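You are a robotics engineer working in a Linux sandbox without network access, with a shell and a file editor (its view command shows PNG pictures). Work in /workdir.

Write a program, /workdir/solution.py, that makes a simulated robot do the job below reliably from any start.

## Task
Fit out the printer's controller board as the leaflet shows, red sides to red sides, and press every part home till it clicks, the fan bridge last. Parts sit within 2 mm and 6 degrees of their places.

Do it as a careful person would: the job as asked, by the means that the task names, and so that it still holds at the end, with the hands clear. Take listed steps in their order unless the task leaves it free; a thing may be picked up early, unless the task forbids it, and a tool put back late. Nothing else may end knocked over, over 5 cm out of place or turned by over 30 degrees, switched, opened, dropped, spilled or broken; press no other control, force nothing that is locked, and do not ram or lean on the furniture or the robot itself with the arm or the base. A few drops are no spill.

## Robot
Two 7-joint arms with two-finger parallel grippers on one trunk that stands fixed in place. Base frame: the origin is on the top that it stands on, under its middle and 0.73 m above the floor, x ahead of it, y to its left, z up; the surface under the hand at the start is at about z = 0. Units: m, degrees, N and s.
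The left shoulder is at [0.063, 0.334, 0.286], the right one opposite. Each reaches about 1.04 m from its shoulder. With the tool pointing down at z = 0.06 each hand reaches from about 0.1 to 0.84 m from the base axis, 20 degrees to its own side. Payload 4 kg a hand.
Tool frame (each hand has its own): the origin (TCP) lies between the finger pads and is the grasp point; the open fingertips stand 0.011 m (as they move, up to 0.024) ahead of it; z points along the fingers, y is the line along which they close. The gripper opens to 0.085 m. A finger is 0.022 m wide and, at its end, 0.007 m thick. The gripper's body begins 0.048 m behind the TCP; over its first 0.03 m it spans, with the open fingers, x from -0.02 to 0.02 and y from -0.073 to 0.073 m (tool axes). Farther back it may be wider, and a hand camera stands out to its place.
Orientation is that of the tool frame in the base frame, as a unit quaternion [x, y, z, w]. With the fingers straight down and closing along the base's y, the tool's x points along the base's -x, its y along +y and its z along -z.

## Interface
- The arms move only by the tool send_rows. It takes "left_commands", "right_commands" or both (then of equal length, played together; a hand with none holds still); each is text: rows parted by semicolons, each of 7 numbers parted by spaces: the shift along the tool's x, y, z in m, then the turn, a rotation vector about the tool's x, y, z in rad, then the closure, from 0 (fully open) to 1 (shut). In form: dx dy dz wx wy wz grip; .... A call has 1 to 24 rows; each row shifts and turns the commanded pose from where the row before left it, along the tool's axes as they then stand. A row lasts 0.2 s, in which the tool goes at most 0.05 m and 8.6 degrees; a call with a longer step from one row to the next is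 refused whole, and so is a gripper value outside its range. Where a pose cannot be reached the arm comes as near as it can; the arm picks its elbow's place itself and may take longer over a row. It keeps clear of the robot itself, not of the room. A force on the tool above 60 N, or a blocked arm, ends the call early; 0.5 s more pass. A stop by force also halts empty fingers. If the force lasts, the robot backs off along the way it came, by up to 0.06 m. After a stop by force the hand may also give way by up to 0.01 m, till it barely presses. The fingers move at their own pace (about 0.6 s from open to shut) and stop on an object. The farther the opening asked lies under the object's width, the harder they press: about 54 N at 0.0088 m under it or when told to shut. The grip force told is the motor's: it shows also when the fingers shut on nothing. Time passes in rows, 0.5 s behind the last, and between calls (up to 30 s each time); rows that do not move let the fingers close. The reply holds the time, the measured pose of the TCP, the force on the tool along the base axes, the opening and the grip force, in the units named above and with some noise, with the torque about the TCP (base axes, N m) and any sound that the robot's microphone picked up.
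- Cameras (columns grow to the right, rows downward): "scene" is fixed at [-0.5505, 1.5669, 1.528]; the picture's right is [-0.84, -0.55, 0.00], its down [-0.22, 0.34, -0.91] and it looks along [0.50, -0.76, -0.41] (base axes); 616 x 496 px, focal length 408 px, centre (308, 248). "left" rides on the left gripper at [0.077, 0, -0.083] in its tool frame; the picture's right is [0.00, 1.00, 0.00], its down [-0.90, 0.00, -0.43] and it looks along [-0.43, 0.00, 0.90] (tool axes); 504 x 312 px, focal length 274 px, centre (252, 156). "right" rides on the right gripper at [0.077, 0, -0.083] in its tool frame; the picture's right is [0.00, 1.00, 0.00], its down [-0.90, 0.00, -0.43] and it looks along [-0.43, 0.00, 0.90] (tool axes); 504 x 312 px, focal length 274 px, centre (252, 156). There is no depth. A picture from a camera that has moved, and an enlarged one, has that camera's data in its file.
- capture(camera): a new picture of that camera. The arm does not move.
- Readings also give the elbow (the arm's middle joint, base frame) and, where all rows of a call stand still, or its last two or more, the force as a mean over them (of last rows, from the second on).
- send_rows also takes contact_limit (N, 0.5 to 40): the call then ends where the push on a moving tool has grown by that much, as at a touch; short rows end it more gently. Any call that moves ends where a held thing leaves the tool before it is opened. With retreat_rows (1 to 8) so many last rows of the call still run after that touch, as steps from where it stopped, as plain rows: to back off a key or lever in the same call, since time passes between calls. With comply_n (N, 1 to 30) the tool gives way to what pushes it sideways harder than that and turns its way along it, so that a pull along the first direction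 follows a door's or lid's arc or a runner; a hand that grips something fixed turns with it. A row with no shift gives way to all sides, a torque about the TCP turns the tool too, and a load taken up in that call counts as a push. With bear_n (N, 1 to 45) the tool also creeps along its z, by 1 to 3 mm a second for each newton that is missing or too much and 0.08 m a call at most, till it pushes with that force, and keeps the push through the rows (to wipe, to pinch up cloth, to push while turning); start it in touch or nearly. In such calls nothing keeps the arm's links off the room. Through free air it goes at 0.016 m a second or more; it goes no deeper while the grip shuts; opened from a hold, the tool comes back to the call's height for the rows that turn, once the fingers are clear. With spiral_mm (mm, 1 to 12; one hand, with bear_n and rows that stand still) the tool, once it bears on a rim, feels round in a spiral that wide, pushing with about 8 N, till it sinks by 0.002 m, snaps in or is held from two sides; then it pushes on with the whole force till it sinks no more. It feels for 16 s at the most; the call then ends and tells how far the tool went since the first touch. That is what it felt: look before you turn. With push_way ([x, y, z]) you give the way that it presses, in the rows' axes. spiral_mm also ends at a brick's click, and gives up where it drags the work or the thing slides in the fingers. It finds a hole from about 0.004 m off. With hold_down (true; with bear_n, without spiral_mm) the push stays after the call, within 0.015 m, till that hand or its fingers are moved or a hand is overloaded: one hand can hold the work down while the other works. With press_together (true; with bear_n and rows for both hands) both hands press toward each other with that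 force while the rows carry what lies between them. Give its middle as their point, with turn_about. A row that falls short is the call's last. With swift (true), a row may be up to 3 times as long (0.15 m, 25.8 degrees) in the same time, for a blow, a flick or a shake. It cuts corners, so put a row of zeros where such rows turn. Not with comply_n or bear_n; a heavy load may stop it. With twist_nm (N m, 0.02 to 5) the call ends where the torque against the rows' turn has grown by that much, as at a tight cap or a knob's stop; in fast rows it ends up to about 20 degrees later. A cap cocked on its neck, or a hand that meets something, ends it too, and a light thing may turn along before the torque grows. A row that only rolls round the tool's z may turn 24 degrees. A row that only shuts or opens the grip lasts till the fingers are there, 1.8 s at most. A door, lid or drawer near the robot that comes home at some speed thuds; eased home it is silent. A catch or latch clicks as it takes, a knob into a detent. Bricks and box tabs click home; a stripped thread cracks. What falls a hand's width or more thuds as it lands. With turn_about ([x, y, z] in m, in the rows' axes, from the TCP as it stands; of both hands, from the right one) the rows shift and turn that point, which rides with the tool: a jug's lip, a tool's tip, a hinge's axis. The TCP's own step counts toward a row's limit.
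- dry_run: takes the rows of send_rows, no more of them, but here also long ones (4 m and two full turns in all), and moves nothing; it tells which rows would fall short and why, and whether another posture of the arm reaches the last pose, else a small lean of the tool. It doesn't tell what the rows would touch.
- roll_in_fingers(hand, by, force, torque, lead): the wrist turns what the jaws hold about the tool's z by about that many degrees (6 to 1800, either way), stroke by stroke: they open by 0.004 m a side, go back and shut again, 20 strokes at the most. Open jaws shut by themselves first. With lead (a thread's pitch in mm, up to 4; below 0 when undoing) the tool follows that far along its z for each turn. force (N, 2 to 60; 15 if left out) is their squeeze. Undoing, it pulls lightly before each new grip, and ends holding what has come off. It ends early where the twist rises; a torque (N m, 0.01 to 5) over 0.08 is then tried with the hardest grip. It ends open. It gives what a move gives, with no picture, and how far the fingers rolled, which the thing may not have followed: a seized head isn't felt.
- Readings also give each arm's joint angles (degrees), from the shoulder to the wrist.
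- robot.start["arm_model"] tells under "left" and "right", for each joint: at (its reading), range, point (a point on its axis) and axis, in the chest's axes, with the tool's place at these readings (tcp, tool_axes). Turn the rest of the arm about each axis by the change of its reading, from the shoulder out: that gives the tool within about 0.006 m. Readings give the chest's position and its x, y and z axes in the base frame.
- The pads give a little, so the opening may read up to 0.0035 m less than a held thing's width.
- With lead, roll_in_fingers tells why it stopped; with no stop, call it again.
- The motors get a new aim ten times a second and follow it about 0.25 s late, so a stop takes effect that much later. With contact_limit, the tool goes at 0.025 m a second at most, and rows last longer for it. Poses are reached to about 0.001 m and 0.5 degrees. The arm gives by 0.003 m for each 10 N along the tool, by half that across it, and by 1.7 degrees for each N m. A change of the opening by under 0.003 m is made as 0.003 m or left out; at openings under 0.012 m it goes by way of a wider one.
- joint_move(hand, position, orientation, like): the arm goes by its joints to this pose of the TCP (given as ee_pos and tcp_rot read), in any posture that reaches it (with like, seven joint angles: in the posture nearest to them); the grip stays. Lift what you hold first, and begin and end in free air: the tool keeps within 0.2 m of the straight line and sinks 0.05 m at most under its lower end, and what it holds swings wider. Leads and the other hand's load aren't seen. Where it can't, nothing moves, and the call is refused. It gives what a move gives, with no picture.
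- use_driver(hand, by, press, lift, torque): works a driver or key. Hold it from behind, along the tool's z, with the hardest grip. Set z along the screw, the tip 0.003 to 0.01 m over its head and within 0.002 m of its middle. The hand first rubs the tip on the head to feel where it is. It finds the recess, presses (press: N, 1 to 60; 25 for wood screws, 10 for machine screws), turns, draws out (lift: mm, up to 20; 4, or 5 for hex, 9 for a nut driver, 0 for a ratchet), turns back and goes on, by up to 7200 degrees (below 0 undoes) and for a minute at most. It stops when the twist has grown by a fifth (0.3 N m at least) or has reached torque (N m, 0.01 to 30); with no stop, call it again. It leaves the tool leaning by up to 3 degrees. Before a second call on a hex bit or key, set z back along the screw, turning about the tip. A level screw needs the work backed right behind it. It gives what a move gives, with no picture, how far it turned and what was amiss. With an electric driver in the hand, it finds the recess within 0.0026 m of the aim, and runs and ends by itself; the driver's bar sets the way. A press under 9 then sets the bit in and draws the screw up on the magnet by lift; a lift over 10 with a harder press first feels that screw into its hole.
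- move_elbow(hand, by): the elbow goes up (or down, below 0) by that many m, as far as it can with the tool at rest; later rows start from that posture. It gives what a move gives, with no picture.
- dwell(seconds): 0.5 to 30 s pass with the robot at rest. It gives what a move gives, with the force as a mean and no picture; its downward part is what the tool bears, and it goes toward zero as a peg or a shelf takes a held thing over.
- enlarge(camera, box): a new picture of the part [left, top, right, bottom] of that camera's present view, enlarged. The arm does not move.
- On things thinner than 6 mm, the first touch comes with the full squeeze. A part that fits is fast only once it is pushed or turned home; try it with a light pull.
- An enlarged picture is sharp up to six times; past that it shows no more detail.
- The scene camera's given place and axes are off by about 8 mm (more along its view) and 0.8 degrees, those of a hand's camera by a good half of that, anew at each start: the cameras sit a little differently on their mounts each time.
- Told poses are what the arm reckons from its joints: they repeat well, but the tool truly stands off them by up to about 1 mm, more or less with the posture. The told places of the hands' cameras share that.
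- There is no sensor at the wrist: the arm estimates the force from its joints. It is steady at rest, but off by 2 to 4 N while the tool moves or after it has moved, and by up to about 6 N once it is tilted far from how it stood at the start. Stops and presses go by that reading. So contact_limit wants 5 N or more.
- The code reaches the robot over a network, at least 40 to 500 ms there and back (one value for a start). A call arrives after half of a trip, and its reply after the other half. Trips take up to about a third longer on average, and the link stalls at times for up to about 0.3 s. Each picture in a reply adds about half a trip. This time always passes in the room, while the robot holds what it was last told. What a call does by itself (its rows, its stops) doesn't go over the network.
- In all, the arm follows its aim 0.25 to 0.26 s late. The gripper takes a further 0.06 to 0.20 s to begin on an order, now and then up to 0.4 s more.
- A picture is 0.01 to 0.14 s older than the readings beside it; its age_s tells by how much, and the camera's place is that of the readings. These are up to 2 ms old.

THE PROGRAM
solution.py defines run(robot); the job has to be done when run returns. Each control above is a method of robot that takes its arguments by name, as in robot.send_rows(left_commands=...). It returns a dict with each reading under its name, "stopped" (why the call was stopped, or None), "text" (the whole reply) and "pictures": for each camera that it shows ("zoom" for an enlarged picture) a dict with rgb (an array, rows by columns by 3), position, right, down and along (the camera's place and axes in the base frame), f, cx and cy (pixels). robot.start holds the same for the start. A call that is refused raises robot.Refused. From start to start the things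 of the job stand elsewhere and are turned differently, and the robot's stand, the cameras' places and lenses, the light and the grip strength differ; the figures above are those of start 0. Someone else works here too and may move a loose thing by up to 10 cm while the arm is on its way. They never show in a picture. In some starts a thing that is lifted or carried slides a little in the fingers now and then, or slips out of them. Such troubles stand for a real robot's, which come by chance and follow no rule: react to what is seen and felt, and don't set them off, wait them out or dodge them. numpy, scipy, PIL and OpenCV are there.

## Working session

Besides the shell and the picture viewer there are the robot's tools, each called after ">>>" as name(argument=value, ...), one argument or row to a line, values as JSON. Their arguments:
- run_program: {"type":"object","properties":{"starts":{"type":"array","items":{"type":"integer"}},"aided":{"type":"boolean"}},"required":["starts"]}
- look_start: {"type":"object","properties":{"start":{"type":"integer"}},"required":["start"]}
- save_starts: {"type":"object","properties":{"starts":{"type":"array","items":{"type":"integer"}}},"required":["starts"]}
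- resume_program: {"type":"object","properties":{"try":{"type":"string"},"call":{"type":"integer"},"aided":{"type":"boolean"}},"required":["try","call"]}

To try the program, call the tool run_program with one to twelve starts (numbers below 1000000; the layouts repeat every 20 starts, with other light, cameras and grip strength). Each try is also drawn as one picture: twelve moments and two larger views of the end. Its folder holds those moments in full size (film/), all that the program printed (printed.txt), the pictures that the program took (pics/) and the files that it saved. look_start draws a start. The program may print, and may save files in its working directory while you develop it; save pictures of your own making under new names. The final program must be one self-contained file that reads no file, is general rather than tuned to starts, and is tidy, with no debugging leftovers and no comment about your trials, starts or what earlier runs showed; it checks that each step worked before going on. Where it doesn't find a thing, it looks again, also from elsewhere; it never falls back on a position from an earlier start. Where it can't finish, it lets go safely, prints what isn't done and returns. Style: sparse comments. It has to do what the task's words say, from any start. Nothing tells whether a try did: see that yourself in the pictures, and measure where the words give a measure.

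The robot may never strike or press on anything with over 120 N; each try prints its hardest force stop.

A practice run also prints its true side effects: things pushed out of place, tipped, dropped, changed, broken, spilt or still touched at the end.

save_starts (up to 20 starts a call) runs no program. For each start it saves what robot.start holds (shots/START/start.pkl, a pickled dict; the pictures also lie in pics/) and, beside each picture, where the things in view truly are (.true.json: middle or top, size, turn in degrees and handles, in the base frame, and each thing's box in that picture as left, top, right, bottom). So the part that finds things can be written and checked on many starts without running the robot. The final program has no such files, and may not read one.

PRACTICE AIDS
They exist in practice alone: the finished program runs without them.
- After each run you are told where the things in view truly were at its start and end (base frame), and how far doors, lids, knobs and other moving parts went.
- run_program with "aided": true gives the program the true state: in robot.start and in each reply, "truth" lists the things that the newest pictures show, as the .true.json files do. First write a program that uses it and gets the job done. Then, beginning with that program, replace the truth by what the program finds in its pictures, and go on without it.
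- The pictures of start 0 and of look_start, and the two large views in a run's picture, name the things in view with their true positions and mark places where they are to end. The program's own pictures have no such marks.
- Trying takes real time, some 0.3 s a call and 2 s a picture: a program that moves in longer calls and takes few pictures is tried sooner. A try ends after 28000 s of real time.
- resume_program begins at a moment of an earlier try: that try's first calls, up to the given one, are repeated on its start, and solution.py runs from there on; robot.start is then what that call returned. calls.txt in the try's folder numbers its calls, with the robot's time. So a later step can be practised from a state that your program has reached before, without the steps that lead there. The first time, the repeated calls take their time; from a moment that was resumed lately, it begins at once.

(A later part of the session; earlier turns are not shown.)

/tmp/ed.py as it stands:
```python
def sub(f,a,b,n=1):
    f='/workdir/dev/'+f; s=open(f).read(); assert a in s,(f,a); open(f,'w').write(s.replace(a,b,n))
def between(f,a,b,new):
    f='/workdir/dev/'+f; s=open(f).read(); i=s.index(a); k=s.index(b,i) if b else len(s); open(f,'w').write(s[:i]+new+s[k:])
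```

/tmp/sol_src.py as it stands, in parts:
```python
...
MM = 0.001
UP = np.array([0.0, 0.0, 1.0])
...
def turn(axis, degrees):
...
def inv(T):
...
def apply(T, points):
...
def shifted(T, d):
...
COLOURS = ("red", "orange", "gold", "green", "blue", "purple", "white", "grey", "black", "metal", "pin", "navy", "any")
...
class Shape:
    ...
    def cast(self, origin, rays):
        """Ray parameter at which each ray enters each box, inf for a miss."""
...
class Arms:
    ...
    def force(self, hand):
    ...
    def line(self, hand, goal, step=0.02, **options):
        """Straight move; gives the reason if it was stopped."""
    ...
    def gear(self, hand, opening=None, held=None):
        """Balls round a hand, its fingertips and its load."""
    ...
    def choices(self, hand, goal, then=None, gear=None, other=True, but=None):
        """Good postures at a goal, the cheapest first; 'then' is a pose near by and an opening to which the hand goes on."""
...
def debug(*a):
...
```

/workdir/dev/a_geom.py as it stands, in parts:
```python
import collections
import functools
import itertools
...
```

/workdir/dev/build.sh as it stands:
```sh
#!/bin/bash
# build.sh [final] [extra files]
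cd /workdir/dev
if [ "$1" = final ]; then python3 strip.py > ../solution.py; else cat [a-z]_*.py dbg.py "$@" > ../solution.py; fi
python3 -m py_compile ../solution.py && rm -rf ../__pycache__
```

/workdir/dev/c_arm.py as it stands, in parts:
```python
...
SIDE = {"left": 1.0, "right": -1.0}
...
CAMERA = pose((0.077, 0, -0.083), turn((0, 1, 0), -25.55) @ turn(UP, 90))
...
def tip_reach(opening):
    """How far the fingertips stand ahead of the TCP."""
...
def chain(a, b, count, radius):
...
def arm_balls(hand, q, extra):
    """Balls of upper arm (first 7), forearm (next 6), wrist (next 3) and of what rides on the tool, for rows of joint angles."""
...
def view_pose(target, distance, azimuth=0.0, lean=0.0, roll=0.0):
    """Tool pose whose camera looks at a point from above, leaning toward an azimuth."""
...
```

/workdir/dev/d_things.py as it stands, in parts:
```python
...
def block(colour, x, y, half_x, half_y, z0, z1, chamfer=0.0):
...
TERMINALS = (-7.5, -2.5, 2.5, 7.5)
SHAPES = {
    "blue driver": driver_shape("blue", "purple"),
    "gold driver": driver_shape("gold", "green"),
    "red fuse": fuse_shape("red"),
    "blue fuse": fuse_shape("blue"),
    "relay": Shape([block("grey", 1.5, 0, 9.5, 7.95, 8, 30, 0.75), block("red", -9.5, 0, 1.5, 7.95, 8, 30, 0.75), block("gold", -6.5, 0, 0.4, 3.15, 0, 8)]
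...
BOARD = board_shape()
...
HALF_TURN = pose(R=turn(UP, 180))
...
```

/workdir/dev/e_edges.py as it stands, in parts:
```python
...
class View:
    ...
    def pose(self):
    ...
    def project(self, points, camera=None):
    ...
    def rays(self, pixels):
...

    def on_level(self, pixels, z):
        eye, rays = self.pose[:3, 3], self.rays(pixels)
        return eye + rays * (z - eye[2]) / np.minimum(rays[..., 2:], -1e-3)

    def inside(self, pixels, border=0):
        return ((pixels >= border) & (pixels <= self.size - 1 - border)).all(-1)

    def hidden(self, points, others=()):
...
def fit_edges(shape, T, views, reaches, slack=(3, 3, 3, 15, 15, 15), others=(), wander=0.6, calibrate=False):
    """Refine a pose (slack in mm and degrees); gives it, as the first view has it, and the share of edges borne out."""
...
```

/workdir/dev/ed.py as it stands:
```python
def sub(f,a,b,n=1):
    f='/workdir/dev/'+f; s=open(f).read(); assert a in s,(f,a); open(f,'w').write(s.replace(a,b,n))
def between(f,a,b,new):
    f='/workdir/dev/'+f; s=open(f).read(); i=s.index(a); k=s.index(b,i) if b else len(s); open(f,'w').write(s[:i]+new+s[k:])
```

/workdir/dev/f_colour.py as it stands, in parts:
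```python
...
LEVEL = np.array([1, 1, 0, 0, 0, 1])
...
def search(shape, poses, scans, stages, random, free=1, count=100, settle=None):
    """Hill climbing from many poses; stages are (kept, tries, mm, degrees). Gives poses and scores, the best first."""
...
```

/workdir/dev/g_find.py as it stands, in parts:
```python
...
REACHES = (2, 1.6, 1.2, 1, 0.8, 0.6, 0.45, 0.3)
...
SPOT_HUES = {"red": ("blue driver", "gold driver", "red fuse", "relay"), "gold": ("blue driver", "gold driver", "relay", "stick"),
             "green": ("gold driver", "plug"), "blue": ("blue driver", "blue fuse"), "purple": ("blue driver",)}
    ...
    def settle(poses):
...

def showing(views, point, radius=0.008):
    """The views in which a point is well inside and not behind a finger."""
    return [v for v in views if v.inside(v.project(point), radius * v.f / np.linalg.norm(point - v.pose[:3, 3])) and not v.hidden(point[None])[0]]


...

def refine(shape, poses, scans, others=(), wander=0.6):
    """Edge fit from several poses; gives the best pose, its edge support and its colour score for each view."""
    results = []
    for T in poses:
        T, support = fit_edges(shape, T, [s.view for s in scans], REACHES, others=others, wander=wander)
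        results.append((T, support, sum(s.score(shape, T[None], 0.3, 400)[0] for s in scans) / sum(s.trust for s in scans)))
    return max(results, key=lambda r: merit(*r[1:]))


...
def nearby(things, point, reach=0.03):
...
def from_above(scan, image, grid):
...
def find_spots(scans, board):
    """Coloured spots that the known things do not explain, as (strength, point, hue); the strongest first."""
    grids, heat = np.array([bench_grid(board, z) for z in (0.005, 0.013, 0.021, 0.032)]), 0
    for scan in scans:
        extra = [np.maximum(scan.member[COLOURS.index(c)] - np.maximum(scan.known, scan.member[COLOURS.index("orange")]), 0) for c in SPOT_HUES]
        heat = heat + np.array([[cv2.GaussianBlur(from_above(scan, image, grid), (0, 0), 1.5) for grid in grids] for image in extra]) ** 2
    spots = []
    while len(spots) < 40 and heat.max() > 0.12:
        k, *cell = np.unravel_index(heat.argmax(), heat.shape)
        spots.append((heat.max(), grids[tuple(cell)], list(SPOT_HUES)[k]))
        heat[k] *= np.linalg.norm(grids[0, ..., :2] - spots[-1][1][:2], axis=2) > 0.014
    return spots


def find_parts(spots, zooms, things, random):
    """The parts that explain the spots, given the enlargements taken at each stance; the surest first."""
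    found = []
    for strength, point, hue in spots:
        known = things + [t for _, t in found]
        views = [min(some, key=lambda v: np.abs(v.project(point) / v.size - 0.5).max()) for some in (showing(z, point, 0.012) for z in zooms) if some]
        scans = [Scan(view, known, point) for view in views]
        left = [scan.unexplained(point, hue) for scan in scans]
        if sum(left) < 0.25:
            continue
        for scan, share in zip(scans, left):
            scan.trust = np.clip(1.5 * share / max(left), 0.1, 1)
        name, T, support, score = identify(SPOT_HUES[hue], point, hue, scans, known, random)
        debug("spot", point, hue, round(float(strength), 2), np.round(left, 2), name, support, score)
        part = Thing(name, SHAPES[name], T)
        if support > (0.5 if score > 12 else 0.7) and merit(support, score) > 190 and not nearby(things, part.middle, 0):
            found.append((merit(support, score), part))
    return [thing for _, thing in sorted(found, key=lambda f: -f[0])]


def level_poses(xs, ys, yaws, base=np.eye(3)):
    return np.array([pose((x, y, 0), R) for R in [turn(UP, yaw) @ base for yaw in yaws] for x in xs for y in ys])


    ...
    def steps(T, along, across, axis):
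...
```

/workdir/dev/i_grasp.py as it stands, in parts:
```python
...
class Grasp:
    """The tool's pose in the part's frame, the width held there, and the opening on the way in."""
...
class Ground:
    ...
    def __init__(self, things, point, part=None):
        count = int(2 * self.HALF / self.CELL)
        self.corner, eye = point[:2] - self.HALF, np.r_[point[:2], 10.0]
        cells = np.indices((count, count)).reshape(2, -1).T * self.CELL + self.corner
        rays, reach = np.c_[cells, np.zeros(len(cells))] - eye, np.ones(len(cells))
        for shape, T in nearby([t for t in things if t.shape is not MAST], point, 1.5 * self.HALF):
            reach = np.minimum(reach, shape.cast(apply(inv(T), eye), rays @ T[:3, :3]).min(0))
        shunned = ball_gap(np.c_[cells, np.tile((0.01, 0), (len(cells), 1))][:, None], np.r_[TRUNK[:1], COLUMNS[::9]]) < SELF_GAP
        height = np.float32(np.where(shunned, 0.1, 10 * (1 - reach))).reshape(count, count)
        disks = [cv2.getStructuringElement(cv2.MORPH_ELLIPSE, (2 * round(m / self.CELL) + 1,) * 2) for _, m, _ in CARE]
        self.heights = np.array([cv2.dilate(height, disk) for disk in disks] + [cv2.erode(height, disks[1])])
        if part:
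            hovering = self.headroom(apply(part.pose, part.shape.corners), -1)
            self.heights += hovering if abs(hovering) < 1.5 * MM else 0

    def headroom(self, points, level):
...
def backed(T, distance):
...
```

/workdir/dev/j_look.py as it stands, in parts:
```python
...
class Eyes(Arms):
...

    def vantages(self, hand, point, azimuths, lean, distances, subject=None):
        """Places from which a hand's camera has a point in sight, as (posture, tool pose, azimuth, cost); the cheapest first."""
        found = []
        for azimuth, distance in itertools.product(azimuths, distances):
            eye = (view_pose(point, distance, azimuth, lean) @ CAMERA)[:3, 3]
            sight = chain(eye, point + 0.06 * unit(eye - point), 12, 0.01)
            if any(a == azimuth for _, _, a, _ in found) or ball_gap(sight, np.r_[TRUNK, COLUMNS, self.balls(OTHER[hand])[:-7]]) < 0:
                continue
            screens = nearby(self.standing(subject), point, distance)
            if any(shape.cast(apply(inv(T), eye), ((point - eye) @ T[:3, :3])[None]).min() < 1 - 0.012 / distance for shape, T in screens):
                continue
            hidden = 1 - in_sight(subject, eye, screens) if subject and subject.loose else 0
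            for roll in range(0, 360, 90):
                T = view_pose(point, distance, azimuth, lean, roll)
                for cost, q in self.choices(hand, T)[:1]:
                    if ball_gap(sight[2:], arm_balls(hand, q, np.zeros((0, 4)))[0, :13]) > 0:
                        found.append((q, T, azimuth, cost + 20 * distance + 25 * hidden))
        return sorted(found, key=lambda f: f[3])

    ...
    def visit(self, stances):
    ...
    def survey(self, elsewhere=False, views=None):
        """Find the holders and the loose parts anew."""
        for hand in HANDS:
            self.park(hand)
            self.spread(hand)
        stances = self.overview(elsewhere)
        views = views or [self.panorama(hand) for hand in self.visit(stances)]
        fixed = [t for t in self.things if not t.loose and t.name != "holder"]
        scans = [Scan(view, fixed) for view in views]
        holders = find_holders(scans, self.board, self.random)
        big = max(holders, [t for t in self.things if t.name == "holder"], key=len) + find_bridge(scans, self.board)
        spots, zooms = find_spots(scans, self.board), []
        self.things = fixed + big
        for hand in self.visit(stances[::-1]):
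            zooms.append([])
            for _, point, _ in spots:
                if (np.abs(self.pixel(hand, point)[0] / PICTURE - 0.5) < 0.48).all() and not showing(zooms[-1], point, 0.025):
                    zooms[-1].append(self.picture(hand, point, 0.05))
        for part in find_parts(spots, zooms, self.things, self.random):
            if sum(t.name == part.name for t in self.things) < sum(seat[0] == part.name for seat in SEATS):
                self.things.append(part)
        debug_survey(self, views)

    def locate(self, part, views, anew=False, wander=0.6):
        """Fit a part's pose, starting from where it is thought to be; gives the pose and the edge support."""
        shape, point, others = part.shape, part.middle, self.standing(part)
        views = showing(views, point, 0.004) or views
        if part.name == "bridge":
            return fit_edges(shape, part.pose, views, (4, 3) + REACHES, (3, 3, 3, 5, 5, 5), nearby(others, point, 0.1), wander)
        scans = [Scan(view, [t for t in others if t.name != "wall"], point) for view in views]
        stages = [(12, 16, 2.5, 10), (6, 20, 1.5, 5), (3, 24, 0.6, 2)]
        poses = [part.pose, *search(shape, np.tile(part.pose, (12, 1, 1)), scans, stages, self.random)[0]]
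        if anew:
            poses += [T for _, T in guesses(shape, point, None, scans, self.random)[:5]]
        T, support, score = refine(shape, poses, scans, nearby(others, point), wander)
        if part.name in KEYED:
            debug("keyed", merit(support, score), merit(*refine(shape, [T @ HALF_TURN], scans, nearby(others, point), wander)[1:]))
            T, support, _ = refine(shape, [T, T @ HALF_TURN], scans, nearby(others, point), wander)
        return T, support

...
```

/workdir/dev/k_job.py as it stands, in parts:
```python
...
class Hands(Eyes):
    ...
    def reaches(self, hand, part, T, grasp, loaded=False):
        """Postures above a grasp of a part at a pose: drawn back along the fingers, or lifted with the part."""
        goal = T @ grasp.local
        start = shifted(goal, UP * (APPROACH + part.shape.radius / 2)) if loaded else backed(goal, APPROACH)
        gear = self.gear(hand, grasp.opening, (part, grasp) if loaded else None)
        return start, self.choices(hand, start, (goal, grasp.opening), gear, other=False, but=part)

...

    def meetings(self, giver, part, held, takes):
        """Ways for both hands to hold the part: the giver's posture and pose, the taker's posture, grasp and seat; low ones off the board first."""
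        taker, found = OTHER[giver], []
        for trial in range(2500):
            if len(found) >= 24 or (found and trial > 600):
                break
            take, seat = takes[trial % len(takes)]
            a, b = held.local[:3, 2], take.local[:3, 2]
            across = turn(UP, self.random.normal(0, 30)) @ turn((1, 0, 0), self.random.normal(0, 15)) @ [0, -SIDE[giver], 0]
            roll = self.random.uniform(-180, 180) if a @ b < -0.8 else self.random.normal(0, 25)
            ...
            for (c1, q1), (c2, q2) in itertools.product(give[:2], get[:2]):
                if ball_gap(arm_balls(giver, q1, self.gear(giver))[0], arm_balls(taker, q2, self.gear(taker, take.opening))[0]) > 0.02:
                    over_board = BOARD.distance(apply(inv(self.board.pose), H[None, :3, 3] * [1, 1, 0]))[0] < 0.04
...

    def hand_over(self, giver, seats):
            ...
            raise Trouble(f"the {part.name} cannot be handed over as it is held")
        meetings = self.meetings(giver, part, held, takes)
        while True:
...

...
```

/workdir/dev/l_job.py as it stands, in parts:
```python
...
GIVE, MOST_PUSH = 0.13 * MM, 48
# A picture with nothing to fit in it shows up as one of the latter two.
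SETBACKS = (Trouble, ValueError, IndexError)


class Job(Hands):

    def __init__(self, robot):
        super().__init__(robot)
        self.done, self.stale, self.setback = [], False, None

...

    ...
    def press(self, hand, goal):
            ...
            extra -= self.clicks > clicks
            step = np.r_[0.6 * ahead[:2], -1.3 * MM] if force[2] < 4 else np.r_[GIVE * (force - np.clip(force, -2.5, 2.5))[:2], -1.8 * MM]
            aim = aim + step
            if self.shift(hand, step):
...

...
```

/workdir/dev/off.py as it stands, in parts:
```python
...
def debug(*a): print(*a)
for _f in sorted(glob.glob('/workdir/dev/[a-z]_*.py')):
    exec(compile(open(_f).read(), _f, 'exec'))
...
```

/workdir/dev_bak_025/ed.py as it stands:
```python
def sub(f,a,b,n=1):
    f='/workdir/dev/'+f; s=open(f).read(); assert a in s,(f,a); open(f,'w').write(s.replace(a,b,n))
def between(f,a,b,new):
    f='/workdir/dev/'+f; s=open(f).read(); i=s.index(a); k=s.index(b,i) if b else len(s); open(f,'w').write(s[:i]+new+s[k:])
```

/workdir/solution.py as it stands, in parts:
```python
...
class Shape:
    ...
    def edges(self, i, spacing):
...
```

```bash
cd /workdir/dev && python3 - <<'EOF'
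from ed import *
sub('l_job.py','''            step = np.r_[0.6 * ahead[:2], -1.3 * MM] if force[2] < 4 else np.r_[GIVE * (force - np.clip(force, -2.5, 2.5))[:2], -1.8 * MM]
''','''            aside = GIVE * beyond(force, 2.5) + 0.6 * beyond(ahead, 0.6 * MM)
            step = np.r_[0.6 * ahead[:2], -1.3 * MM] if force[2] < 4 else np.r_[aside[:2], -1.8 * MM]
''')
sub('l_job.py','''

class Job(Hands):
''','''

def beyond(values, limit):
    return values - np.clip(values, -limit, limit)


class Job(Hands):
''')
EOF
cat f_colour.py; grep -n "debug" [a-z]_*.py | cut -c1-140
```

```text
# ---------------------------------------------------------------- finding things by their colours

HUES = {"red": (1, 11), "orange": (26, 8), "gold": (46, 13), "green": (128, 26), "blue": (223, 16), "purple": (277, 22)}
LEVEL = np.array([1, 1, 0, 0, 0, 1])


def ramp(x, zero, one):
    return np.clip((x - zero) / (one - zero), 0, 1)


def table_pixels(rgb):
    pixels = rgb[::2, ::2].reshape(-1, 3) + 1.0
    plain = pixels[(np.ptp(pixels, axis=1) < 0.25 * pixels.max(1)) & (pixels.min(1) > 50) & (pixels.max(1) < 200)]
    return plain if len(plain) > 100 else np.full((1, 3), 150.0)


def white_balance(rgb):
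    plain = table_pixels(rgb)
    return 1 / np.median(plain / plain.mean(1)[:, None], axis=0)


def memberships(rgb):
    """How well each pixel passes for each colour, allowing for glare and shade, and for the bare table."""
    top, low = rgb.max(2), rgb.min(2)
    hue = cv2.cvtColor(rgb, cv2.COLOR_RGB2HSV)[..., 0]
    vivid = ramp((top - low) / (top + 25), 0.09, 0.24)
    plain, dark, bright = 1 - vivid, ramp(top, 60, 25), ramp(low, 185, 220)
    m = {name: vivid * np.exp(-0.5 * (((hue - mean + 180) % 360 - 180) / width) ** 2) for name, (mean, width) in HUES.items()}
    m["navy"] = np.maximum(plain, np.minimum(2 * m["blue"], 1) * ramp(top - low, 135, 95))
    for name in HUES:
        m[name] = np.maximum(np.minimum(1.3 * m[name], 1), plain * np.maximum(0.65 * bright, 0.5 * dark))
    m["white"] = plain * (0.5 * ramp(top, 50, 100) + 0.5 * ramp(top, 150, 200))
    m["grey"] = plain * (0.5 + 0.5 * ramp(top, 50, 90))
    m["black"] = np.maximum(dark, plain * (0.5 * ramp(top, 230, 170) + 0.5 * ramp(top, 110, 60)))
    m["metal"] = np.maximum(plain, 0.7)
    m["pin"] = np.maximum(m["gold"], 0.9 * plain)
    m["any"] = np.ones_like(top)
    return np.array([m[name] for name in COLOURS]), plain * (1 - bright) * (1 - 0.5 * dark)


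class Scan:
    """What a view, or a window of it round a point, shows beyond the table and the things already known."""

    def __init__(self, view, things=(), point=None, half=0.03):
        self.view, self.eye, self.trust = view, view.pose[:3, 3], 1.0
        low, high, self.cell = np.zeros(2, int), view.size, 0.0016
        scale = view.f / np.linalg.norm(self.eye - (self.eye * [1, 1, 0] if point is None else point))
        if point is not None:
            low, high = (np.clip(view.project(point) + s * half * scale, 0, view.size).astype(int) for s in (-1, 1))
            self.cell = half / 70
        self.step = max(1, int(self.cell * scale + 0.5))
        self.corner, self.size, self.cell = low, (high - low) // self.step, self.step / scale
        high = low + self.size * self.step
        small = cv2.resize(view.rgb[low[1]:high[1], low[0]:high[0]], tuple(self.size), interpolation=cv2.INTER_AREA)
        self.rgb = np.float32(small * view.gain * (150 / np.median(table_pixels(small)) if point is None else 1))
        self.member, self.known = memberships(self.rgb)
        self.rays = np.float32(view.rays((np.indices(self.size).T + 0.5) * self.step + low - 0.5))
        self.depth, self.maps = np.full(small.shape[:2], 9, np.float32), {}
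        for shape, T in view.fingers + [(t.shape, t.pose) for t in things]:
            self.add(shape, T)

    def cells(self, pixels):
        return (pixels + 0.5 - self.corner) / self.step

    def add(self, shape, T):
        margin = int(np.ceil(1.1 * MM / self.cell))
        cells = self.cells(self.view.project(apply(T, shape.corners)))
        x0, y0, x1, y1 = np.clip(np.r_[cells.min(0) - margin, cells.max(0) + margin + 1], 0, np.tile(self.size, 2)).astype(int)
        if x0 == x1 or y0 == y1:
            return
        box = np.s_[y0:y1, x0:x1]
        hits = shape.cast(apply(inv(T), self.eye), self.rays[box].reshape(-1, 3) @ T[:3, :3]).reshape(-1, y1 - y0, x1 - x0)
        colours = np.where(np.isfinite(hits.min(0)), np.array([COLOURS.index(c) for c in shape.colours])[hits.argmin(0)], -1)
        for c in np.unique(colours[colours >= 0]):
            near = cv2.dilate(np.uint8(colours == c), np.ones((2 * margin + 1,) * 2))
            self.known[box] = np.maximum(self.known[box], near * self.member[c][box])
        self.depth[box], self.maps = np.minimum(self.depth[box], hits.min(0)), {}

    def unexplained(self, point, hue):
        extra = np.maximum(self.member[COLOURS.index(hue)] - np.maximum(self.known, self.member[COLOURS.index("orange")]), 0)
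        u, v = np.clip(self.cells(self.view.project(point)), 0, self.size - 1).astype(int)
        return cv2.GaussianBlur(extra, (0, 0), 3 * MM / self.cell)[v, u]

    def evidence(self, shape, blur):
        maps, done = self.maps.setdefault(blur, (np.zeros(self.member.shape, np.float32), set()))
        for c in {COLOURS.index(name) for name in shape.colours} - done:
            maps[c] = cv2.GaussianBlur(self.member[c] - np.maximum(self.known, 0.5), (0, 0), max(0.3, blur * MM / self.cell))
            done.add(c)
        return maps

    def score(self, shape, poses, blur, count):
        """Area (mm2) in which a shape at each pose would explain the picture, less that in which it would not."""
        if len(poses) > 500:
            return np.concatenate([self.score(shape, poses[i:i + 500], blur, count) for i in range(0, len(poses), 500)])
        toward = np.einsum("nji,nj->ni", poses[:, :3, :3], self.eye - poses[:, :3, 3]) - shape.middle
        keys, which = np.unique((toward @ DIRECTIONS.T).argmax(1), return_inverse=True)
        points, colours, area = (np.array(a)[which] for a in zip(*(shape.look(k, count) for k in keys)))
        relative = inv(self.view.pose) @ poses
        Q = points @ relative[:, :3, :3].transpose(0, 2, 1) + relative[:, None, :3, 3]
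        cells = self.cells(self.view.f * Q[..., :2] / np.maximum(Q[..., 2:], 0.01) + self.view.centre)
        u, v = (np.clip(cells[..., k], 0, self.size[k] - 1).astype(int) for k in (0, 1))
        seen = (np.abs(cells[..., 0] - u) < 1.5) & (np.abs(cells[..., 1] - v) < 1.5) & (Q[..., 2] < self.depth[v, u] + 0.004)
        return (self.evidence(shape, blur)[colours, v, u] * seen).sum(1) * area * self.trust


def search(shape, poses, scans, stages, random, free=1, count=100, settle=None):
    """Hill climbing from many poses; stages are (kept, tries, mm, degrees). Gives poses and scores, the best first."""
    def rate(candidates, blur):
        return sum(scan.score(shape, candidates, blur, count) for scan in scans)

    for kept, tries, mm, degrees in stages:
        blur = 1.0 if mm > 1.5 else 0.3
        scores = rate(poses, blur)
        poses = poses[np.argsort(-scores)[:kept]]
        steps = random.normal(size=(len(poses), tries, 6)) * np.repeat([mm * MM, np.radians(degrees)], 3) * free
        steps *= np.linspace(0, 1.3, tries)[:, None] ** 0.5
        moved = np.repeat(poses[:, None], tries, 1)
        middle = moved[..., :3, :3] @ shape.middle + moved[..., :3, 3] + steps[..., :3]
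        moved[..., :3, :3] = Rotation.from_rotvec(steps[..., 3:].reshape(-1, 3)).as_matrix().reshape(len(poses), tries, 3, 3) @ moved[..., :3, :3]
        moved[..., :3, 3] = middle - moved[..., :3, :3] @ shape.middle
        moved = settle(moved.reshape(-1, 4, 4)) if settle else moved.reshape(-1, 4, 4)
        scores = rate(moved, blur).reshape(len(poses), tries)
        poses, scores = moved[np.arange(len(poses)) * tries + scores.argmax(1)], scores.max(1)
    order = np.argsort(-scores)
    return poses[order], scores[order]

g_find.py:124:        debug("spot", point, hue, round(float(strength), 2), np.round(left, 2), name, support, score)
g_find.py:138:    debug("board", poses[0][:3, 3], scores[0])
g_find.py:178:        debug("holder", scores[0], poses[0][:3, 3])
h_motion.py:199:            debug("refused", hand, splits, np.degrees(self.joints(hand)), np.degrees(q), T[:3, 3])
j_look.py:117:        debug("calibrated", len(near), len(far), support, self.board.pose[:3, 3], [untwist(m) * 1000 for m in self.mount.value
j_look.py:146:        debug_survey(self, views)
j_look.py:161:            debug("keyed", merit(support, score), merit(*refine(shape, [T @ HALF_TURN], scans, nearby(others, point), wander)[
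j_look.py:178:        debug_fit("inspect", part, T, support, views)
j_look.py:190:        debug("register", view.hand, round(float(support), 2), (T[:3, 3] - self.board.pose[:3, 3]) / MM)
k_job.py:62:        debug("touched", hand, bool(touched), feel, short / MM)
k_job.py:68:        debug("grip", hand, grasp.width, self.opening(hand), self.reply[hand + "_gripper_force"], apply(inv(goal), self.tool(han
k_job.py:93:        debug_fit("held", part, T, support, views)
k_job.py:111:            debug_fit("pick", part, T, support, [view])
k_job.py:144:        debug("meeting", trial, len(found))
k_job.py:207:        debug("lay", part.name, hand, apply(T, part.shape.middle))
k_job.py:253:        debug("drag", part.name, hand, T[:3, 3], lean(T), by)
l_job.py:40:                debug("watch", azimuth, lean, worth(azimuth, lean))
l_job.py:63:            debug("  press", -ahead / MM, force, self.clicks - clicks)
l_job.py:73:        debug("  eased", (self.tool(hand)[:3, 3] - goal[:3, 3]) / MM, self.force(hand) - zero)
l_job.py:89:            debug("aligned", part.name, hand, "half-turned" if angle(seat, self.board.pose) > 90 else "")
l_job.py:94:            debug("no click", untwist(inv(seat) @ part.pose) * np.repeat([1000, 57.3], 3))
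l_job.py:114:        debug_fit("seated", part, T, support, views)
l_job.py:132:        debug("pushed", clicked, untwist(inv(seat) @ part.pose) * np.repeat([1000, 57.3], 3))
l_job.py:160:        debug("aside", part.name, part.middle, plan.cost, plan.hand, plan.grasp.width, plan.grasp.opening, lean(part.pose @ pla
l_job.py:193:        debug("plan", task.name, part.middle, round(cost, 1), hand, grasp.width, grasp.opening, lean(part.pose @ grasp.local), 
l_job.py:206:                debug_trouble(setback)
```

```bash
cd /workdir/dev && cat > strip.py <<'EOF'
import glob, re
src = "".join(open(f).read() for f in sorted(glob.glob('/workdir/dev/[a-z]_*.py')))
src = "\n".join(l.rstrip() for l in src.splitlines() if not re.match(r"\s*debug\w*\(", l)) + "\n"
src = re.sub(r"\n+(# -{20,} .*)\n+", r"\n\n\n\1\n\n", src)
src = re.sub(r"\n{4,}", "\n\n\n", src)
print(src, end="")
EOF
python3 - <<'EOF'
from ed import *
sub('a_geom.py','import collections\n','''"""Fits out the printer's controller board.

The hand cameras find the board and the loose parts by matching box models of them to colours and edges.
Each part is picked up, handed to the other hand where it has to be set upright, brought over its socket
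by sight and pressed in till it clicks. After any setback the robot looks again and plans anew.
"""
import collections
''')
sub('l_job.py','''# A picture with nothing to fit in it shows up as one of the latter two.
SETBACKS = (Trouble, ValueError, IndexError)''','''# Beside Trouble, what a picture with nothing to fit in it raises.
SETBACKS = (Trouble, ValueError, IndexError, cv2.error)''')
EOF
cd /workdir && dev/build.sh final && wc solution.py && cat > /tmp/unused.py <<'EOF'
import ast,collections,re
src=open('/workdir/solution.py').read(); t=ast.parse(src)
loads=collections.Counter()
for n in ast.walk(t):
    if isinstance(n,ast.Name) and isinstance(n.ctx,ast.Load): loads[n.id]+=1
    if isinstance(n,ast.Attribute) and isinstance(n.ctx,ast.Load): loads[n.attr]+=1
for n in ast.walk(t):
    if isinstance(n,(ast.FunctionDef,ast.ClassDef)) and not loads[n.name] and not n.name.startswith('__'): print('def',n.name)
    if isinstance(n,ast.Attribute) and isinstance(n.ctx,ast.Store) and not loads[n.attr]: print('attr',n.attr)
for n in t.body:
    if isinstance(n,ast.Assign):
        for x in ast.walk(n):
            if isinstance(x,ast.Name) and isinstance(x.ctx,ast.Store) and not loads[x.id]: print('glob',x.id)
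for f in ast.walk(t):
    if isinstance(f,ast.FunctionDef):
        L={x.id for x in ast.walk(f) if isinstance(x,ast.Name) and isinstance(x.ctx,ast.Load)}
        S={x.id for x in ast.walk(f) if isinstance(x,ast.Name) and isinstance(x.ctx,ast.Store)}|{a.arg for a in f.args.args}
        for v in S-L-{'_','self'}: print('local',f.name,v)
# defaults never overridden
calls=collections.defaultdict(list)
for n in ast.walk(t):
    if isinstance(n,ast.Call): calls[getattr(n.func,'id',getattr(n.func,'attr',None))].append(n)
for f in ast.walk(t):
    if isinstance(f,ast.FunctionDef) and f.args.defaults and f.name!='__init__':
        a=[x.arg for x in f.args.args if x.arg!='self']
        for i in range(len(a)-len(f.args.defaults),len(a)):
            used=[len(c.args)>i or any(k.arg==a[i] for k in c.keywords) or any(isinstance(x,ast.Starred) for x in c.args) for c in calls[f.name]]
            if not any(used): print('default only',f.name,a[i])
            if all(used): print('default unused',f.name,a[i])
print(collections.Counter(min(len(l)//10*10,160) for l in src.splitlines() if len(l)>120), 'debug' in src)
EOF
python3 /tmp/unused.py; grep -n "#" solution.py | grep -v "# ---" | cut -c1-170
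```

```text
  1836  12979 100651 solution.py
def run
def on_level
local find_parts strength
local locate score
local meetings part
default unused showing radius
default unused refine others
default only level_poses base
default unused inside border
default unused face subject
default only locate wander
Counter({120: 53, 130: 44, 140: 20, 150: 5, 160: 5}) False
343:# What goes where on the board, in the leaflet's order: name, place of the part's foot, height of the socket's rim.
349:# The fingers that put a part in keep above this level of it, those that hand it over keep below.
1045:# Room at each finger on the way in, margin to other things, and the cost of making do with them.
1619:# Beside Trouble, what a picture with nothing to fit in it raises.
```

```bash
cd /workdir && awk 'length>140 {print FILENAME": "FNR": "$0}' dev/[a-z]_*.py | grep -v "debug"
```

```text
dev/c_arm.py: 35: SWIVEL, SHOULDER_FLIP, WRIST_FLIP = np.array(list(itertools.product(np.radians([0, -15, 15, -30, 30, -50, 50, -70, 70]), (1, -1), (1, -1)))).T
dev/c_arm.py: 106:     return np.concatenate([chain(P[:, 1], P[:, 3], 7, 0.052), chain(P[:, 3], P[:, 5], 6, 0.048), chain(P[:, 5], P[:, 6], 4, 0.044)[:, 1:], held], 1)
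dev/c_arm.py: 124:     return pose(np.asarray(target) + distance * tilt[:, 2], tilt @ turn(UP, roll) @ np.array([[0.0, 1, 0], [1, 0, 0], [0, 0, -1]])) @ inv(CAMERA)
dev/d_things.py: 9:     boxes = [block(card, 0, 0, 7.55, 10.15, 8.5, 10.15), block(sink, 0, 1, 4.75, 6.95, 10.15, 12.1), block("grey", 0, -8.2, 1.2, 1.2, 10.15, 11)]
dev/d_things.py: 30:                   block("orange", 91 * s, 0, 8, 9, 0, 4, 0.6), block("any", 92 * s, 0, 3.5, 3.5, 4, 6.5), block("any", 68 * s, 26, 3, 3, top, 23.6)]
dev/d_things.py: 43:     "relay": Shape([block("grey", 1.5, 0, 9.5, 7.95, 8, 30, 0.75), block("red", -9.5, 0, 1.5, 7.95, 8, 30, 0.75), block("gold", -6.5, 0, 0.4, 3.15, 0, 8)]
dev/d_things.py: 46:                   + [block("grey", x, 0, 1.5, 7.1, 13.9, 16.9) for x in TERMINALS] + [block("black", x, 0, 1.6, 1.6, 21.35, 21.45) for x in TERMINALS],
dev/d_things.py: 49:     "bridge": Shape([block("grey", 0, 0, 20, 20, 33, 43), block("grey", 0, 0, 74.5, 21, 30, 33)] + [block("black", x, 0, 6.4, 16.6, 0, 30) for x in (-68, 68)],
dev/d_things.py: 61: NEIGHBOURS = Shape([block("any", 250, -430, 13, 13, 0, 25), block("any", 277, -595, 48, 78, 0, 105), block("any", 300, -770, 52, 55, 0, 35)])
dev/e_edges.py: 76:     spread = np.r_[slack, [4, 4, 4, 0.6, 0.6, 0.6] * 2, np.tile(wander * np.repeat([1, 0.2], 3), len(stances))].reshape(-1, 6) * np.repeat([MM, np.pi / 180], 3)
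dev/f_colour.py: 120:         moved[..., :3, :3] = Rotation.from_rotvec(steps[..., 3:].reshape(-1, 3)).as_matrix().reshape(len(poses), tries, 3, 3) @ moved[..., :3, :3]
dev/g_find.py: 41:     return [v for v in views if v.inside(v.project(point), radius * v.f / np.linalg.norm(point - v.pose[:3, 3])) and not v.hidden(point[None])[0]]
dev/g_find.py: 52:         poses, scores = search(shape, settle(seeds), scans, [(12, 12, 2.5, 7), (5, 20, 1.6, 4), (3, 24, 0.7, 3)], random, LEVEL + [0, 0, 1, 0, 0, 0], settle=settle)
dev/g_find.py: 55:     poses, scores = search(shape, settle(seeds), scans, [(50, 12, 3, 14), (24, 20, 2, 9), (12, 24, 1.2, 5), (8, 24, 0.6, 3)], random, settle=settle)
dev/g_find.py: 101:         extra = [np.maximum(scan.member[COLOURS.index(c)] - np.maximum(scan.known, scan.member[COLOURS.index("orange")]), 0) for c in SPOT_HUES]
dev/g_find.py: 116:         views = [min(some, key=lambda v: np.abs(v.project(point) / v.size - 0.5).max()) for some in (showing(z, point, 0.012) for z in zooms) if some]
dev/g_find.py: 148:     board.pose, support = fit_edges(BOARD, board.pose, views, (2, 2, 1.5, 1.5, 1, 1, 1, 0.7, 0.7, 0.5, 0.5, 0.4, 0.3, 0.3), (20, 20, 0.5, 0.1, 0.1, 5), wander=0.4, calibrate=True)
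dev/g_find.py: 198:         valid = cv2.erode(from_above(scan, scan.depth > (0.045 - scan.eye[2]) / np.minimum(scan.rays[..., 2], -0.01), grid), np.uint8(r < 20)) > 0.9
dev/g_find.py: 208:             tries = [fit_edges(SHAPES["bridge"], pose(point * [1, 1, 0], turn(UP, yaw)), views, (4, 3, 2, 1), (3, 3, 1, 0.3, 0.3, 8)) for yaw in range(0, 180, 8)]
dev/i_grasp.py: 59:             free = np.min([self.headroom((tips + s * widths[:, None] / 2 * R[:, 1])[:, None] + finger * [1, s, 1] @ R.T, level) for s in (-1, 1)], 0)
dev/i_grasp.py: 80:     u, d = (a.reshape(-1, 1) for a in np.meshgrid(shape.middle @ R[:, 0] + np.arange(-16, 17) * MM, flat[:, 2].min() + np.arange(2.5, 25, 0.5) * MM))
dev/i_grasp.py: 119:             found.append(Grasp(pose(tips[i] - tip_reach(width[i]) * R[:, 2], R), width[i], width[i] + 2 * min(side[i] for side in room), cost[i]))
dev/j_look.py: 14:     return np.mean(np.all([np.ones(len(rays), bool)] + [shape.cast(apply(inv(T), eye), rays @ T[:3, :3]).min(0) > 0.99 for shape, T in screens], 0))
dev/j_look.py: 84:                 stances += [(hand, view_pose((x, y + dy * SIDE[hand], 0), 0.48, roll=roll)) for x, dy, roll in ((0.25, 0.2, 0), (0.22, 0.12, 180))]
dev/j_look.py: 100:         for hand in self.visit([(h, view_pose((0.24, y, 0), 0.5)) for h, y in (("right", 0.1), ("right", -0.1), ("left", 0.3), ("left", 0.1))]):
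dev/j_look.py: 189:         T, support = fit_edges(BOARD, self.board.pose, [view], REACHES, (2, 2, 2, 0.15, 0.15, 0.15), [(t.shape, t.pose) for t in self.things if t.name in SHAPES])
dev/k_job.py: 126:         """Ways for both hands to hold the part: the giver's posture and pose, the taker's posture, grasp and seat; low ones off the board first."""
dev/k_job.py: 138:             get = give and self.choices(taker, backed(H @ take.local, 0.09), (H @ take.local, take.opening), self.gear(taker, take.opening), other=False)
dev/k_job.py: 208:         if self.line(hand, shifted(T, 0.015 * UP) @ grasp.local, contact_limit=8) or self.line(hand, T @ grasp.local, 0.003, contact_limit=6):
```

```bash
cd /workdir/dev && cp -r ../dev ../dev_bak_027 && python3 - <<'EOF'
from ed import *
sub('c_arm.py','''SWIVEL, SHOULDER_FLIP, WRIST_FLIP = np.array(list(itertools.product(np.radians([0, -15, 15, -30, 30, -50, 50, -70, 70]), (1, -1), (1, -1)))).T
''','''BRANCHES = list(itertools.product(np.radians([0, -15, 15, -30, 30, -50, 50, -70, 70]), (1, -1), (1, -1)))
SWIVEL, SHOULDER_FLIP, WRIST_FLIP = np.array(BRANCHES).T
''')
sub('c_arm.py','''    return np.concatenate([chain(P[:, 1], P[:, 3], 7, 0.052), chain(P[:, 3], P[:, 5], 6, 0.048), chain(P[:, 5], P[:, 6], 4, 0.044)[:, 1:], held], 1)
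''','''    links = chain(P[:, 1], P[:, 3], 7, 0.052), chain(P[:, 3], P[:, 5], 6, 0.048), chain(P[:, 5], P[:, 6], 4, 0.044)[:, 1:]
    return np.concatenate([*links, held], 1)
''')
sub('c_arm.py','''    return pose(np.asarray(target) + distance * tilt[:, 2], tilt @ turn(UP, roll) @ np.array([[0.0, 1, 0], [1, 0, 0], [0, 0, -1]])) @ inv(CAMERA)
''','''    axes = tilt @ turn(UP, roll) @ np.array([[0.0, 1, 0], [1, 0, 0], [0, 0, -1]])
    return pose(np.asarray(target) + distance * tilt[:, 2], axes) @ inv(CAMERA)
''')
sub('d_things.py','''block(sink, 0, 1, 4.75, 6.95, 10.15, 12.1), block("grey", 0, -8.2''','''block(sink, 0, 1, 4.75, 6.95, 10.15, 12.1),
             block("grey", 0, -8.2''')
sub('d_things.py','''3.5, 3.5, 4, 6.5), block("any", 68''','''3.5, 3.5, 4, 6.5),
                  block("any", 68''')
sub('d_things.py','''8, 30, 0.75), block("gold", -6.5, 0, 0.4, 3.15, 0, 8)]
                   + [block("gold", 5,''','''8, 30, 0.75)]
                   + [block("gold", -6.5, 0, 0.4, 3.15, 0, 8)] + [block("gold", 5,''')
sub('d_things.py','''for x in TERMINALS] + [block("black", x, 0, 1.6''','''for x in TERMINALS]
                  + [block("black", x, 0, 1.6''')
sub('d_things.py','''30, 33)] + [block("black", x, 0, 6.4, 16.6, 0, 30) for x in (-68, 68)],
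                    1.5, rings''','''30, 33)]
                    + [block("black", x, 0, 6.4, 16.6, 0, 30) for x in (-68, 68)], 1.5, rings''')
sub('d_things.py','''48, 78, 0, 105), block("any", 300''','''48, 78, 0, 105),
                    block("any", 300''')
sub('e_edges.py','''    spread = np.r_[slack, [4, 4, 4, 0.6, 0.6, 0.6] * 2, np.tile(wander * np.repeat([1, 0.2], 3), len(stances))].reshape(-1, 6) * np.repeat([MM, np.pi / 180], 3)
''','''    # The unknowns, six each: the shape's pose, both camera mounts, and the error of every stance.
    spread = np.r_[slack, [4, 4, 4, 0.6, 0.6, 0.6] * 2, np.tile(wander * np.repeat([1, 0.2], 3), len(stances))]
    spread = spread.reshape(-1, 6) * np.repeat([MM, np.pi / 180], 3)
''')
between('e_edges.py','    def on_level(','    def inside(','')
sub('e_edges.py','def inside(self, pixels, border=0)','def inside(self, pixels, border)')
sub('f_colour.py','''        moved[..., :3, :3] = Rotation.from_rotvec(steps[..., 3:].reshape(-1, 3)).as_matrix().reshape(len(poses), tries, 3, 3) @ moved[..., :3, :3]
''','''        spins = Rotation.from_rotvec(steps[..., 3:].reshape(-1, 3)).as_matrix().reshape(len(poses), tries, 3, 3)
        moved[..., :3, :3] = spins @ moved[..., :3, :3]
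''')
sub('f_colour.py','''    def unexplained(self, point, hue):
        extra = np.maximum(self.member[COLOURS.index(hue)] - np.maximum(self.known, self.member[COLOURS.index("orange")]), 0)
''','''    def surplus(self, hue):
        return np.maximum(self.member[COLOURS.index(hue)] - np.maximum(self.known, self.member[COLOURS.index("orange")]), 0)

    def unexplained(self, point, hue):
''')
sub('f_colour.py','cv2.GaussianBlur(extra, (0, 0), 3 * MM','cv2.GaussianBlur(self.surplus(hue), (0, 0), 3 * MM')
sub('g_find.py','''        extra = [np.maximum(scan.member[COLOURS.index(c)] - np.maximum(scan.known, scan.member[COLOURS.index("orange")]), 0) for c in SPOT_HUES]
''','''        extra = [scan.surplus(hue) for hue in SPOT_HUES]
''')
sub('g_find.py','def showing(views, point, radius=0.008)','def showing(views, point, radius)')
sub('g_find.py','''    return [v for v in views if v.inside(v.project(point), radius * v.f / np.linalg.norm(point - v.pose[:3, 3])) and not v.hidden(point[None])[0]]
''','''    inside = [v for v in views if v.inside(v.project(point), radius * v.f / np.linalg.norm(point - v.pose[:3, 3]))]
    return [v for v in inside if not v.hidden(point[None])[0]]
''')
sub('g_find.py','''        poses, scores = search(shape, settle(seeds), scans, [(12, 12, 2.5, 7), (5, 20, 1.6, 4), (3, 24, 0.7, 3)], random, LEVEL + [0, 0, 1, 0, 0, 0], settle=settle)
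''','''        stages = [(12, 12, 2.5, 7), (5, 20, 1.6, 4), (3, 24, 0.7, 3)]
        poses, scores = search(shape, settle(seeds), scans, stages, random, LEVEL + [0, 0, 1, 0, 0, 0], settle=settle)
''')
sub('g_find.py','''    poses, scores = search(shape, settle(seeds), scans, [(50, 12, 3, 14), (24, 20, 2, 9), (12, 24, 1.2, 5), (8, 24, 0.6, 3)], random, settle=settle)
''','''    stages = [(50, 12, 3, 14), (24, 20, 2, 9), (12, 24, 1.2, 5), (8, 24, 0.6, 3)]
    poses, scores = search(shape, settle(seeds), scans, stages, random, settle=settle)
''')
sub('g_find.py','def refine(shape, poses, scans, others=(), wander=0.6)','def refine(shape, poses, scans, others)')
sub('g_find.py','REACHES, others=others, wander=wander)','REACHES, others=others)')
sub('g_find.py','as (strength, point, hue); the strongest first','as (point, hue); the strongest first')
sub('g_find.py','spots.append((heat.max(), grids[tuple(cell)], list(SPOT_HUES)[k]))','spots.append((grids[tuple(cell)], list(SPOT_HUES)[k]))')
sub('g_find.py','spots[-1][1][:2]','spots[-1][0][:2]')
sub('g_find.py','for strength, point, hue in spots','for point, hue in spots')
sub('g_find.py','hue, round(float(strength), 2), ','hue, ')
sub('j_look.py','for _, point, _ in spots','for point, _ in spots')
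sub('g_find.py','''        views = [min(some, key=lambda v: np.abs(v.project(point) / v.size - 0.5).max()) for some in (showing(z, point, 0.012) for z in zooms) if some]
''','''        groups = [showing(z, point, 0.012) for z in zooms]
        views = [min(some, key=lambda v: np.abs(v.project(point) / v.size - 0.5).max()) for some in groups if some]
''')
sub('g_find.py','''def level_poses(xs, ys, yaws, base=np.eye(3)):
    return np.array([pose((x, y, 0), R) for R in [turn(UP, yaw) @ base for yaw in yaws]''','''def level_poses(xs, ys, yaws):
    return np.array([pose((x, y, 0), R) for R in [turn(UP, yaw) for yaw in yaws]''')
sub('g_find.py','''    board.pose, support = fit_edges(BOARD, board.pose, views, (2, 2, 1.5, 1.5, 1, 1, 1, 0.7, 0.7, 0.5, 0.5, 0.4, 0.3, 0.3), (20,''','''    reaches = 2, 2, 1.5, 1.5, 1, 1, 1, 0.7, 0.7, 0.5, 0.5, 0.4, 0.3, 0.3
    board.pose, support = fit_edges(BOARD, board.pose, views, reaches, (20,''')
sub('g_find.py','''        valid = cv2.erode(from_above(scan, scan.depth > (0.045 - scan.eye[2]) / np.minimum(scan.rays[..., 2], -0.01), grid), np.uint8(r < 20)) > 0.9
''','''        unhidden = scan.depth > (0.045 - scan.eye[2]) / np.minimum(scan.rays[..., 2], -0.01)
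        valid = cv2.erode(from_above(scan, unhidden, grid), np.uint8(r < 20)) > 0.9
''')
sub('g_find.py','''            tries = [fit_edges(SHAPES["bridge"], pose(point * [1, 1, 0], turn(UP, yaw)), views, (4, 3, 2, 1), (3, 3, 1, 0.3, 0.3, 8)) for yaw in range(0, 180, 8)]
''','''            seeds = level_poses(point[:1], point[1:2], range(0, 180, 8))
            tries = [fit_edges(SHAPES["bridge"], T, views, (4, 3, 2, 1), (3, 3, 1, 0.3, 0.3, 8)) for T in seeds]
''')
sub('i_grasp.py','''            free = np.min([self.headroom((tips + s * widths[:, None] / 2 * R[:, 1])[:, None] + finger * [1, s, 1] @ R.T, level) for s in (-1, 1)], 0)
''','''            both = [(tips + s * widths[:, None] / 2 * R[:, 1])[:, None] + finger * [1, s, 1] @ R.T for s in (-1, 1)]
            free = np.min([self.headroom(points, level) for points in both], 0)
''')
sub('i_grasp.py','''    u, d = (a.reshape(-1, 1) for a in np.meshgrid(shape.middle @ R[:, 0] + np.arange(-16, 17) * MM, flat[:, 2].min() + np.arange(2.5, 25, 0.5) * MM))
''','''    offsets = np.meshgrid(shape.middle @ R[:, 0] + np.arange(-16, 17) * MM, flat[:, 2].min() + np.arange(2.5, 25, 0.5) * MM)
    u, d = (a.reshape(-1, 1) for a in offsets)
''')
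sub('i_grasp.py','''            found.append(Grasp(pose(tips[i] - tip_reach(width[i]) * R[:, 2], R), width[i], width[i] + 2 * min(side[i] for side in room), cost[i]))
''','''            opening = width[i] + 2 * min(side[i] for side in room)
            found.append(Grasp(pose(tips[i] - tip_reach(width[i]) * R[:, 2], R), width[i], opening, cost[i]))
''')
sub('i_grasp.py','''        shunned = ball''','''        # The robot will not bring its fingers close to its own feet.
        shunned = ball''')
sub('j_look.py','''    return np.mean(np.all([np.ones(len(rays), bool)] + [shape.cast(apply(inv(T), eye), rays @ T[:3, :3]).min(0) > 0.99 for shape, T in screens], 0))
''','''    passing = [shape.cast(apply(inv(T), eye), rays @ T[:3, :3]).min(0) > 0.99 for shape, T in screens]
    return np.mean(np.all([np.ones(len(rays), bool), *passing], 0))
''')
sub('j_look.py','''                stances += [(hand, view_pose((x, y + dy * SIDE[hand], 0), 0.48, roll=roll)) for x, dy, roll in ((0.25, 0.2, 0), (0.22, 0.12, 180))]
''','''                for x, dy, roll in ((0.25, 0.2, 0), (0.22, 0.12, 180)):
                    stances.append((hand, view_pose((x, y + dy * SIDE[hand], 0), 0.48, roll=roll)))
''')
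sub('j_look.py','''        for hand in self.visit([(h, view_pose((0.24, y, 0), 0.5)) for h, y in (("right", 0.1), ("right", -0.1), ("left", 0.3), ("left", 0.1))]):
''','''        sweep = ("right", 0.1), ("right", -0.1), ("left", 0.3), ("left", 0.1)
        for hand in self.visit([(h, view_pose((0.24, y, 0), 0.5)) for h, y in sweep]):
''')
sub('j_look.py','''        T, support = fit_edges(BOARD, self.board.pose, [view], REACHES, (2, 2, 2, 0.15, 0.15, 0.15), [(t.shape, t.pose) for t in self.things if t.name in SHAPES])
''','''        parts = [(t.shape, t.pose) for t in self.things if t.name in SHAPES]
        T, support = fit_edges(BOARD, self.board.pose, [view], REACHES, (2, 2, 2, 0.15, 0.15, 0.15), parts)
''')
sub('j_look.py','lean, distances, subject=None):\n        """Turn','lean, distances, subject):\n        """Turn')
sub('j_look.py','def locate(self, part, views, anew=False, wander=0.6)','def locate(self, part, views, anew=False)')
sub('j_look.py','nearby(others, point, 0.1), wander)','nearby(others, point, 0.1))')
sub('j_look.py','''        T, support, score = refine(shape, poses, scans, nearby(others, point), wander)''','''        T, support, _ = refine(shape, poses, scans, nearby(others, point))''')
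between('j_look.py','            debug("keyed"','        return T, support','''            T, support, _ = refine(shape, [T, T @ HALF_TURN], scans, nearby(others, point))
''')
sub('k_job.py','''def meetings(self, giver, part, held, takes):
        """Ways for both hands to hold the part: the giver's posture and pose, the taker's posture, grasp and seat; low ones off the board first."""''','''def meetings(self, giver, held, takes):
        """Ways for both hands to hold a part, low ones first: the giver's posture and pose, the taker's posture, grasp and seat."""''')
sub('k_job.py','self.meetings(giver, part, held, takes)','self.meetings(giver, held, takes)')
sub('k_job.py','''            get = give and self.choices(taker, backed(H @ take.local, 0.09), (H @ take.local, take.opening), self.gear(taker, take.opening), other=False)
''','''            goal, gear = H @ take.local, self.gear(taker, take.opening)
            get = give and self.choices(taker, backed(goal, 0.09), (goal, take.opening), gear, other=False)
''')
sub('k_job.py','arm_balls(taker, q2, self.gear(taker, take.opening))','arm_balls(taker, q2, gear)')
sub('k_job.py','''        if self.line(hand, shifted(T, 0.015 * UP) @ grasp.local, contact_limit=8) or self.line(hand, T @ grasp.local, 0.003, contact_limit=6):
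''','''        goal = T @ grasp.local
        if self.line(hand, shifted(goal, 0.015 * UP), contact_limit=8) or self.line(hand, goal, 0.003, contact_limit=6):
''')
EOF
cd /workdir && dev/build.sh final && python3 /tmp/unused.py && dev/build.sh
```

```text
def run
Counter({120: 56, 130: 45, 140: 1}) False
```

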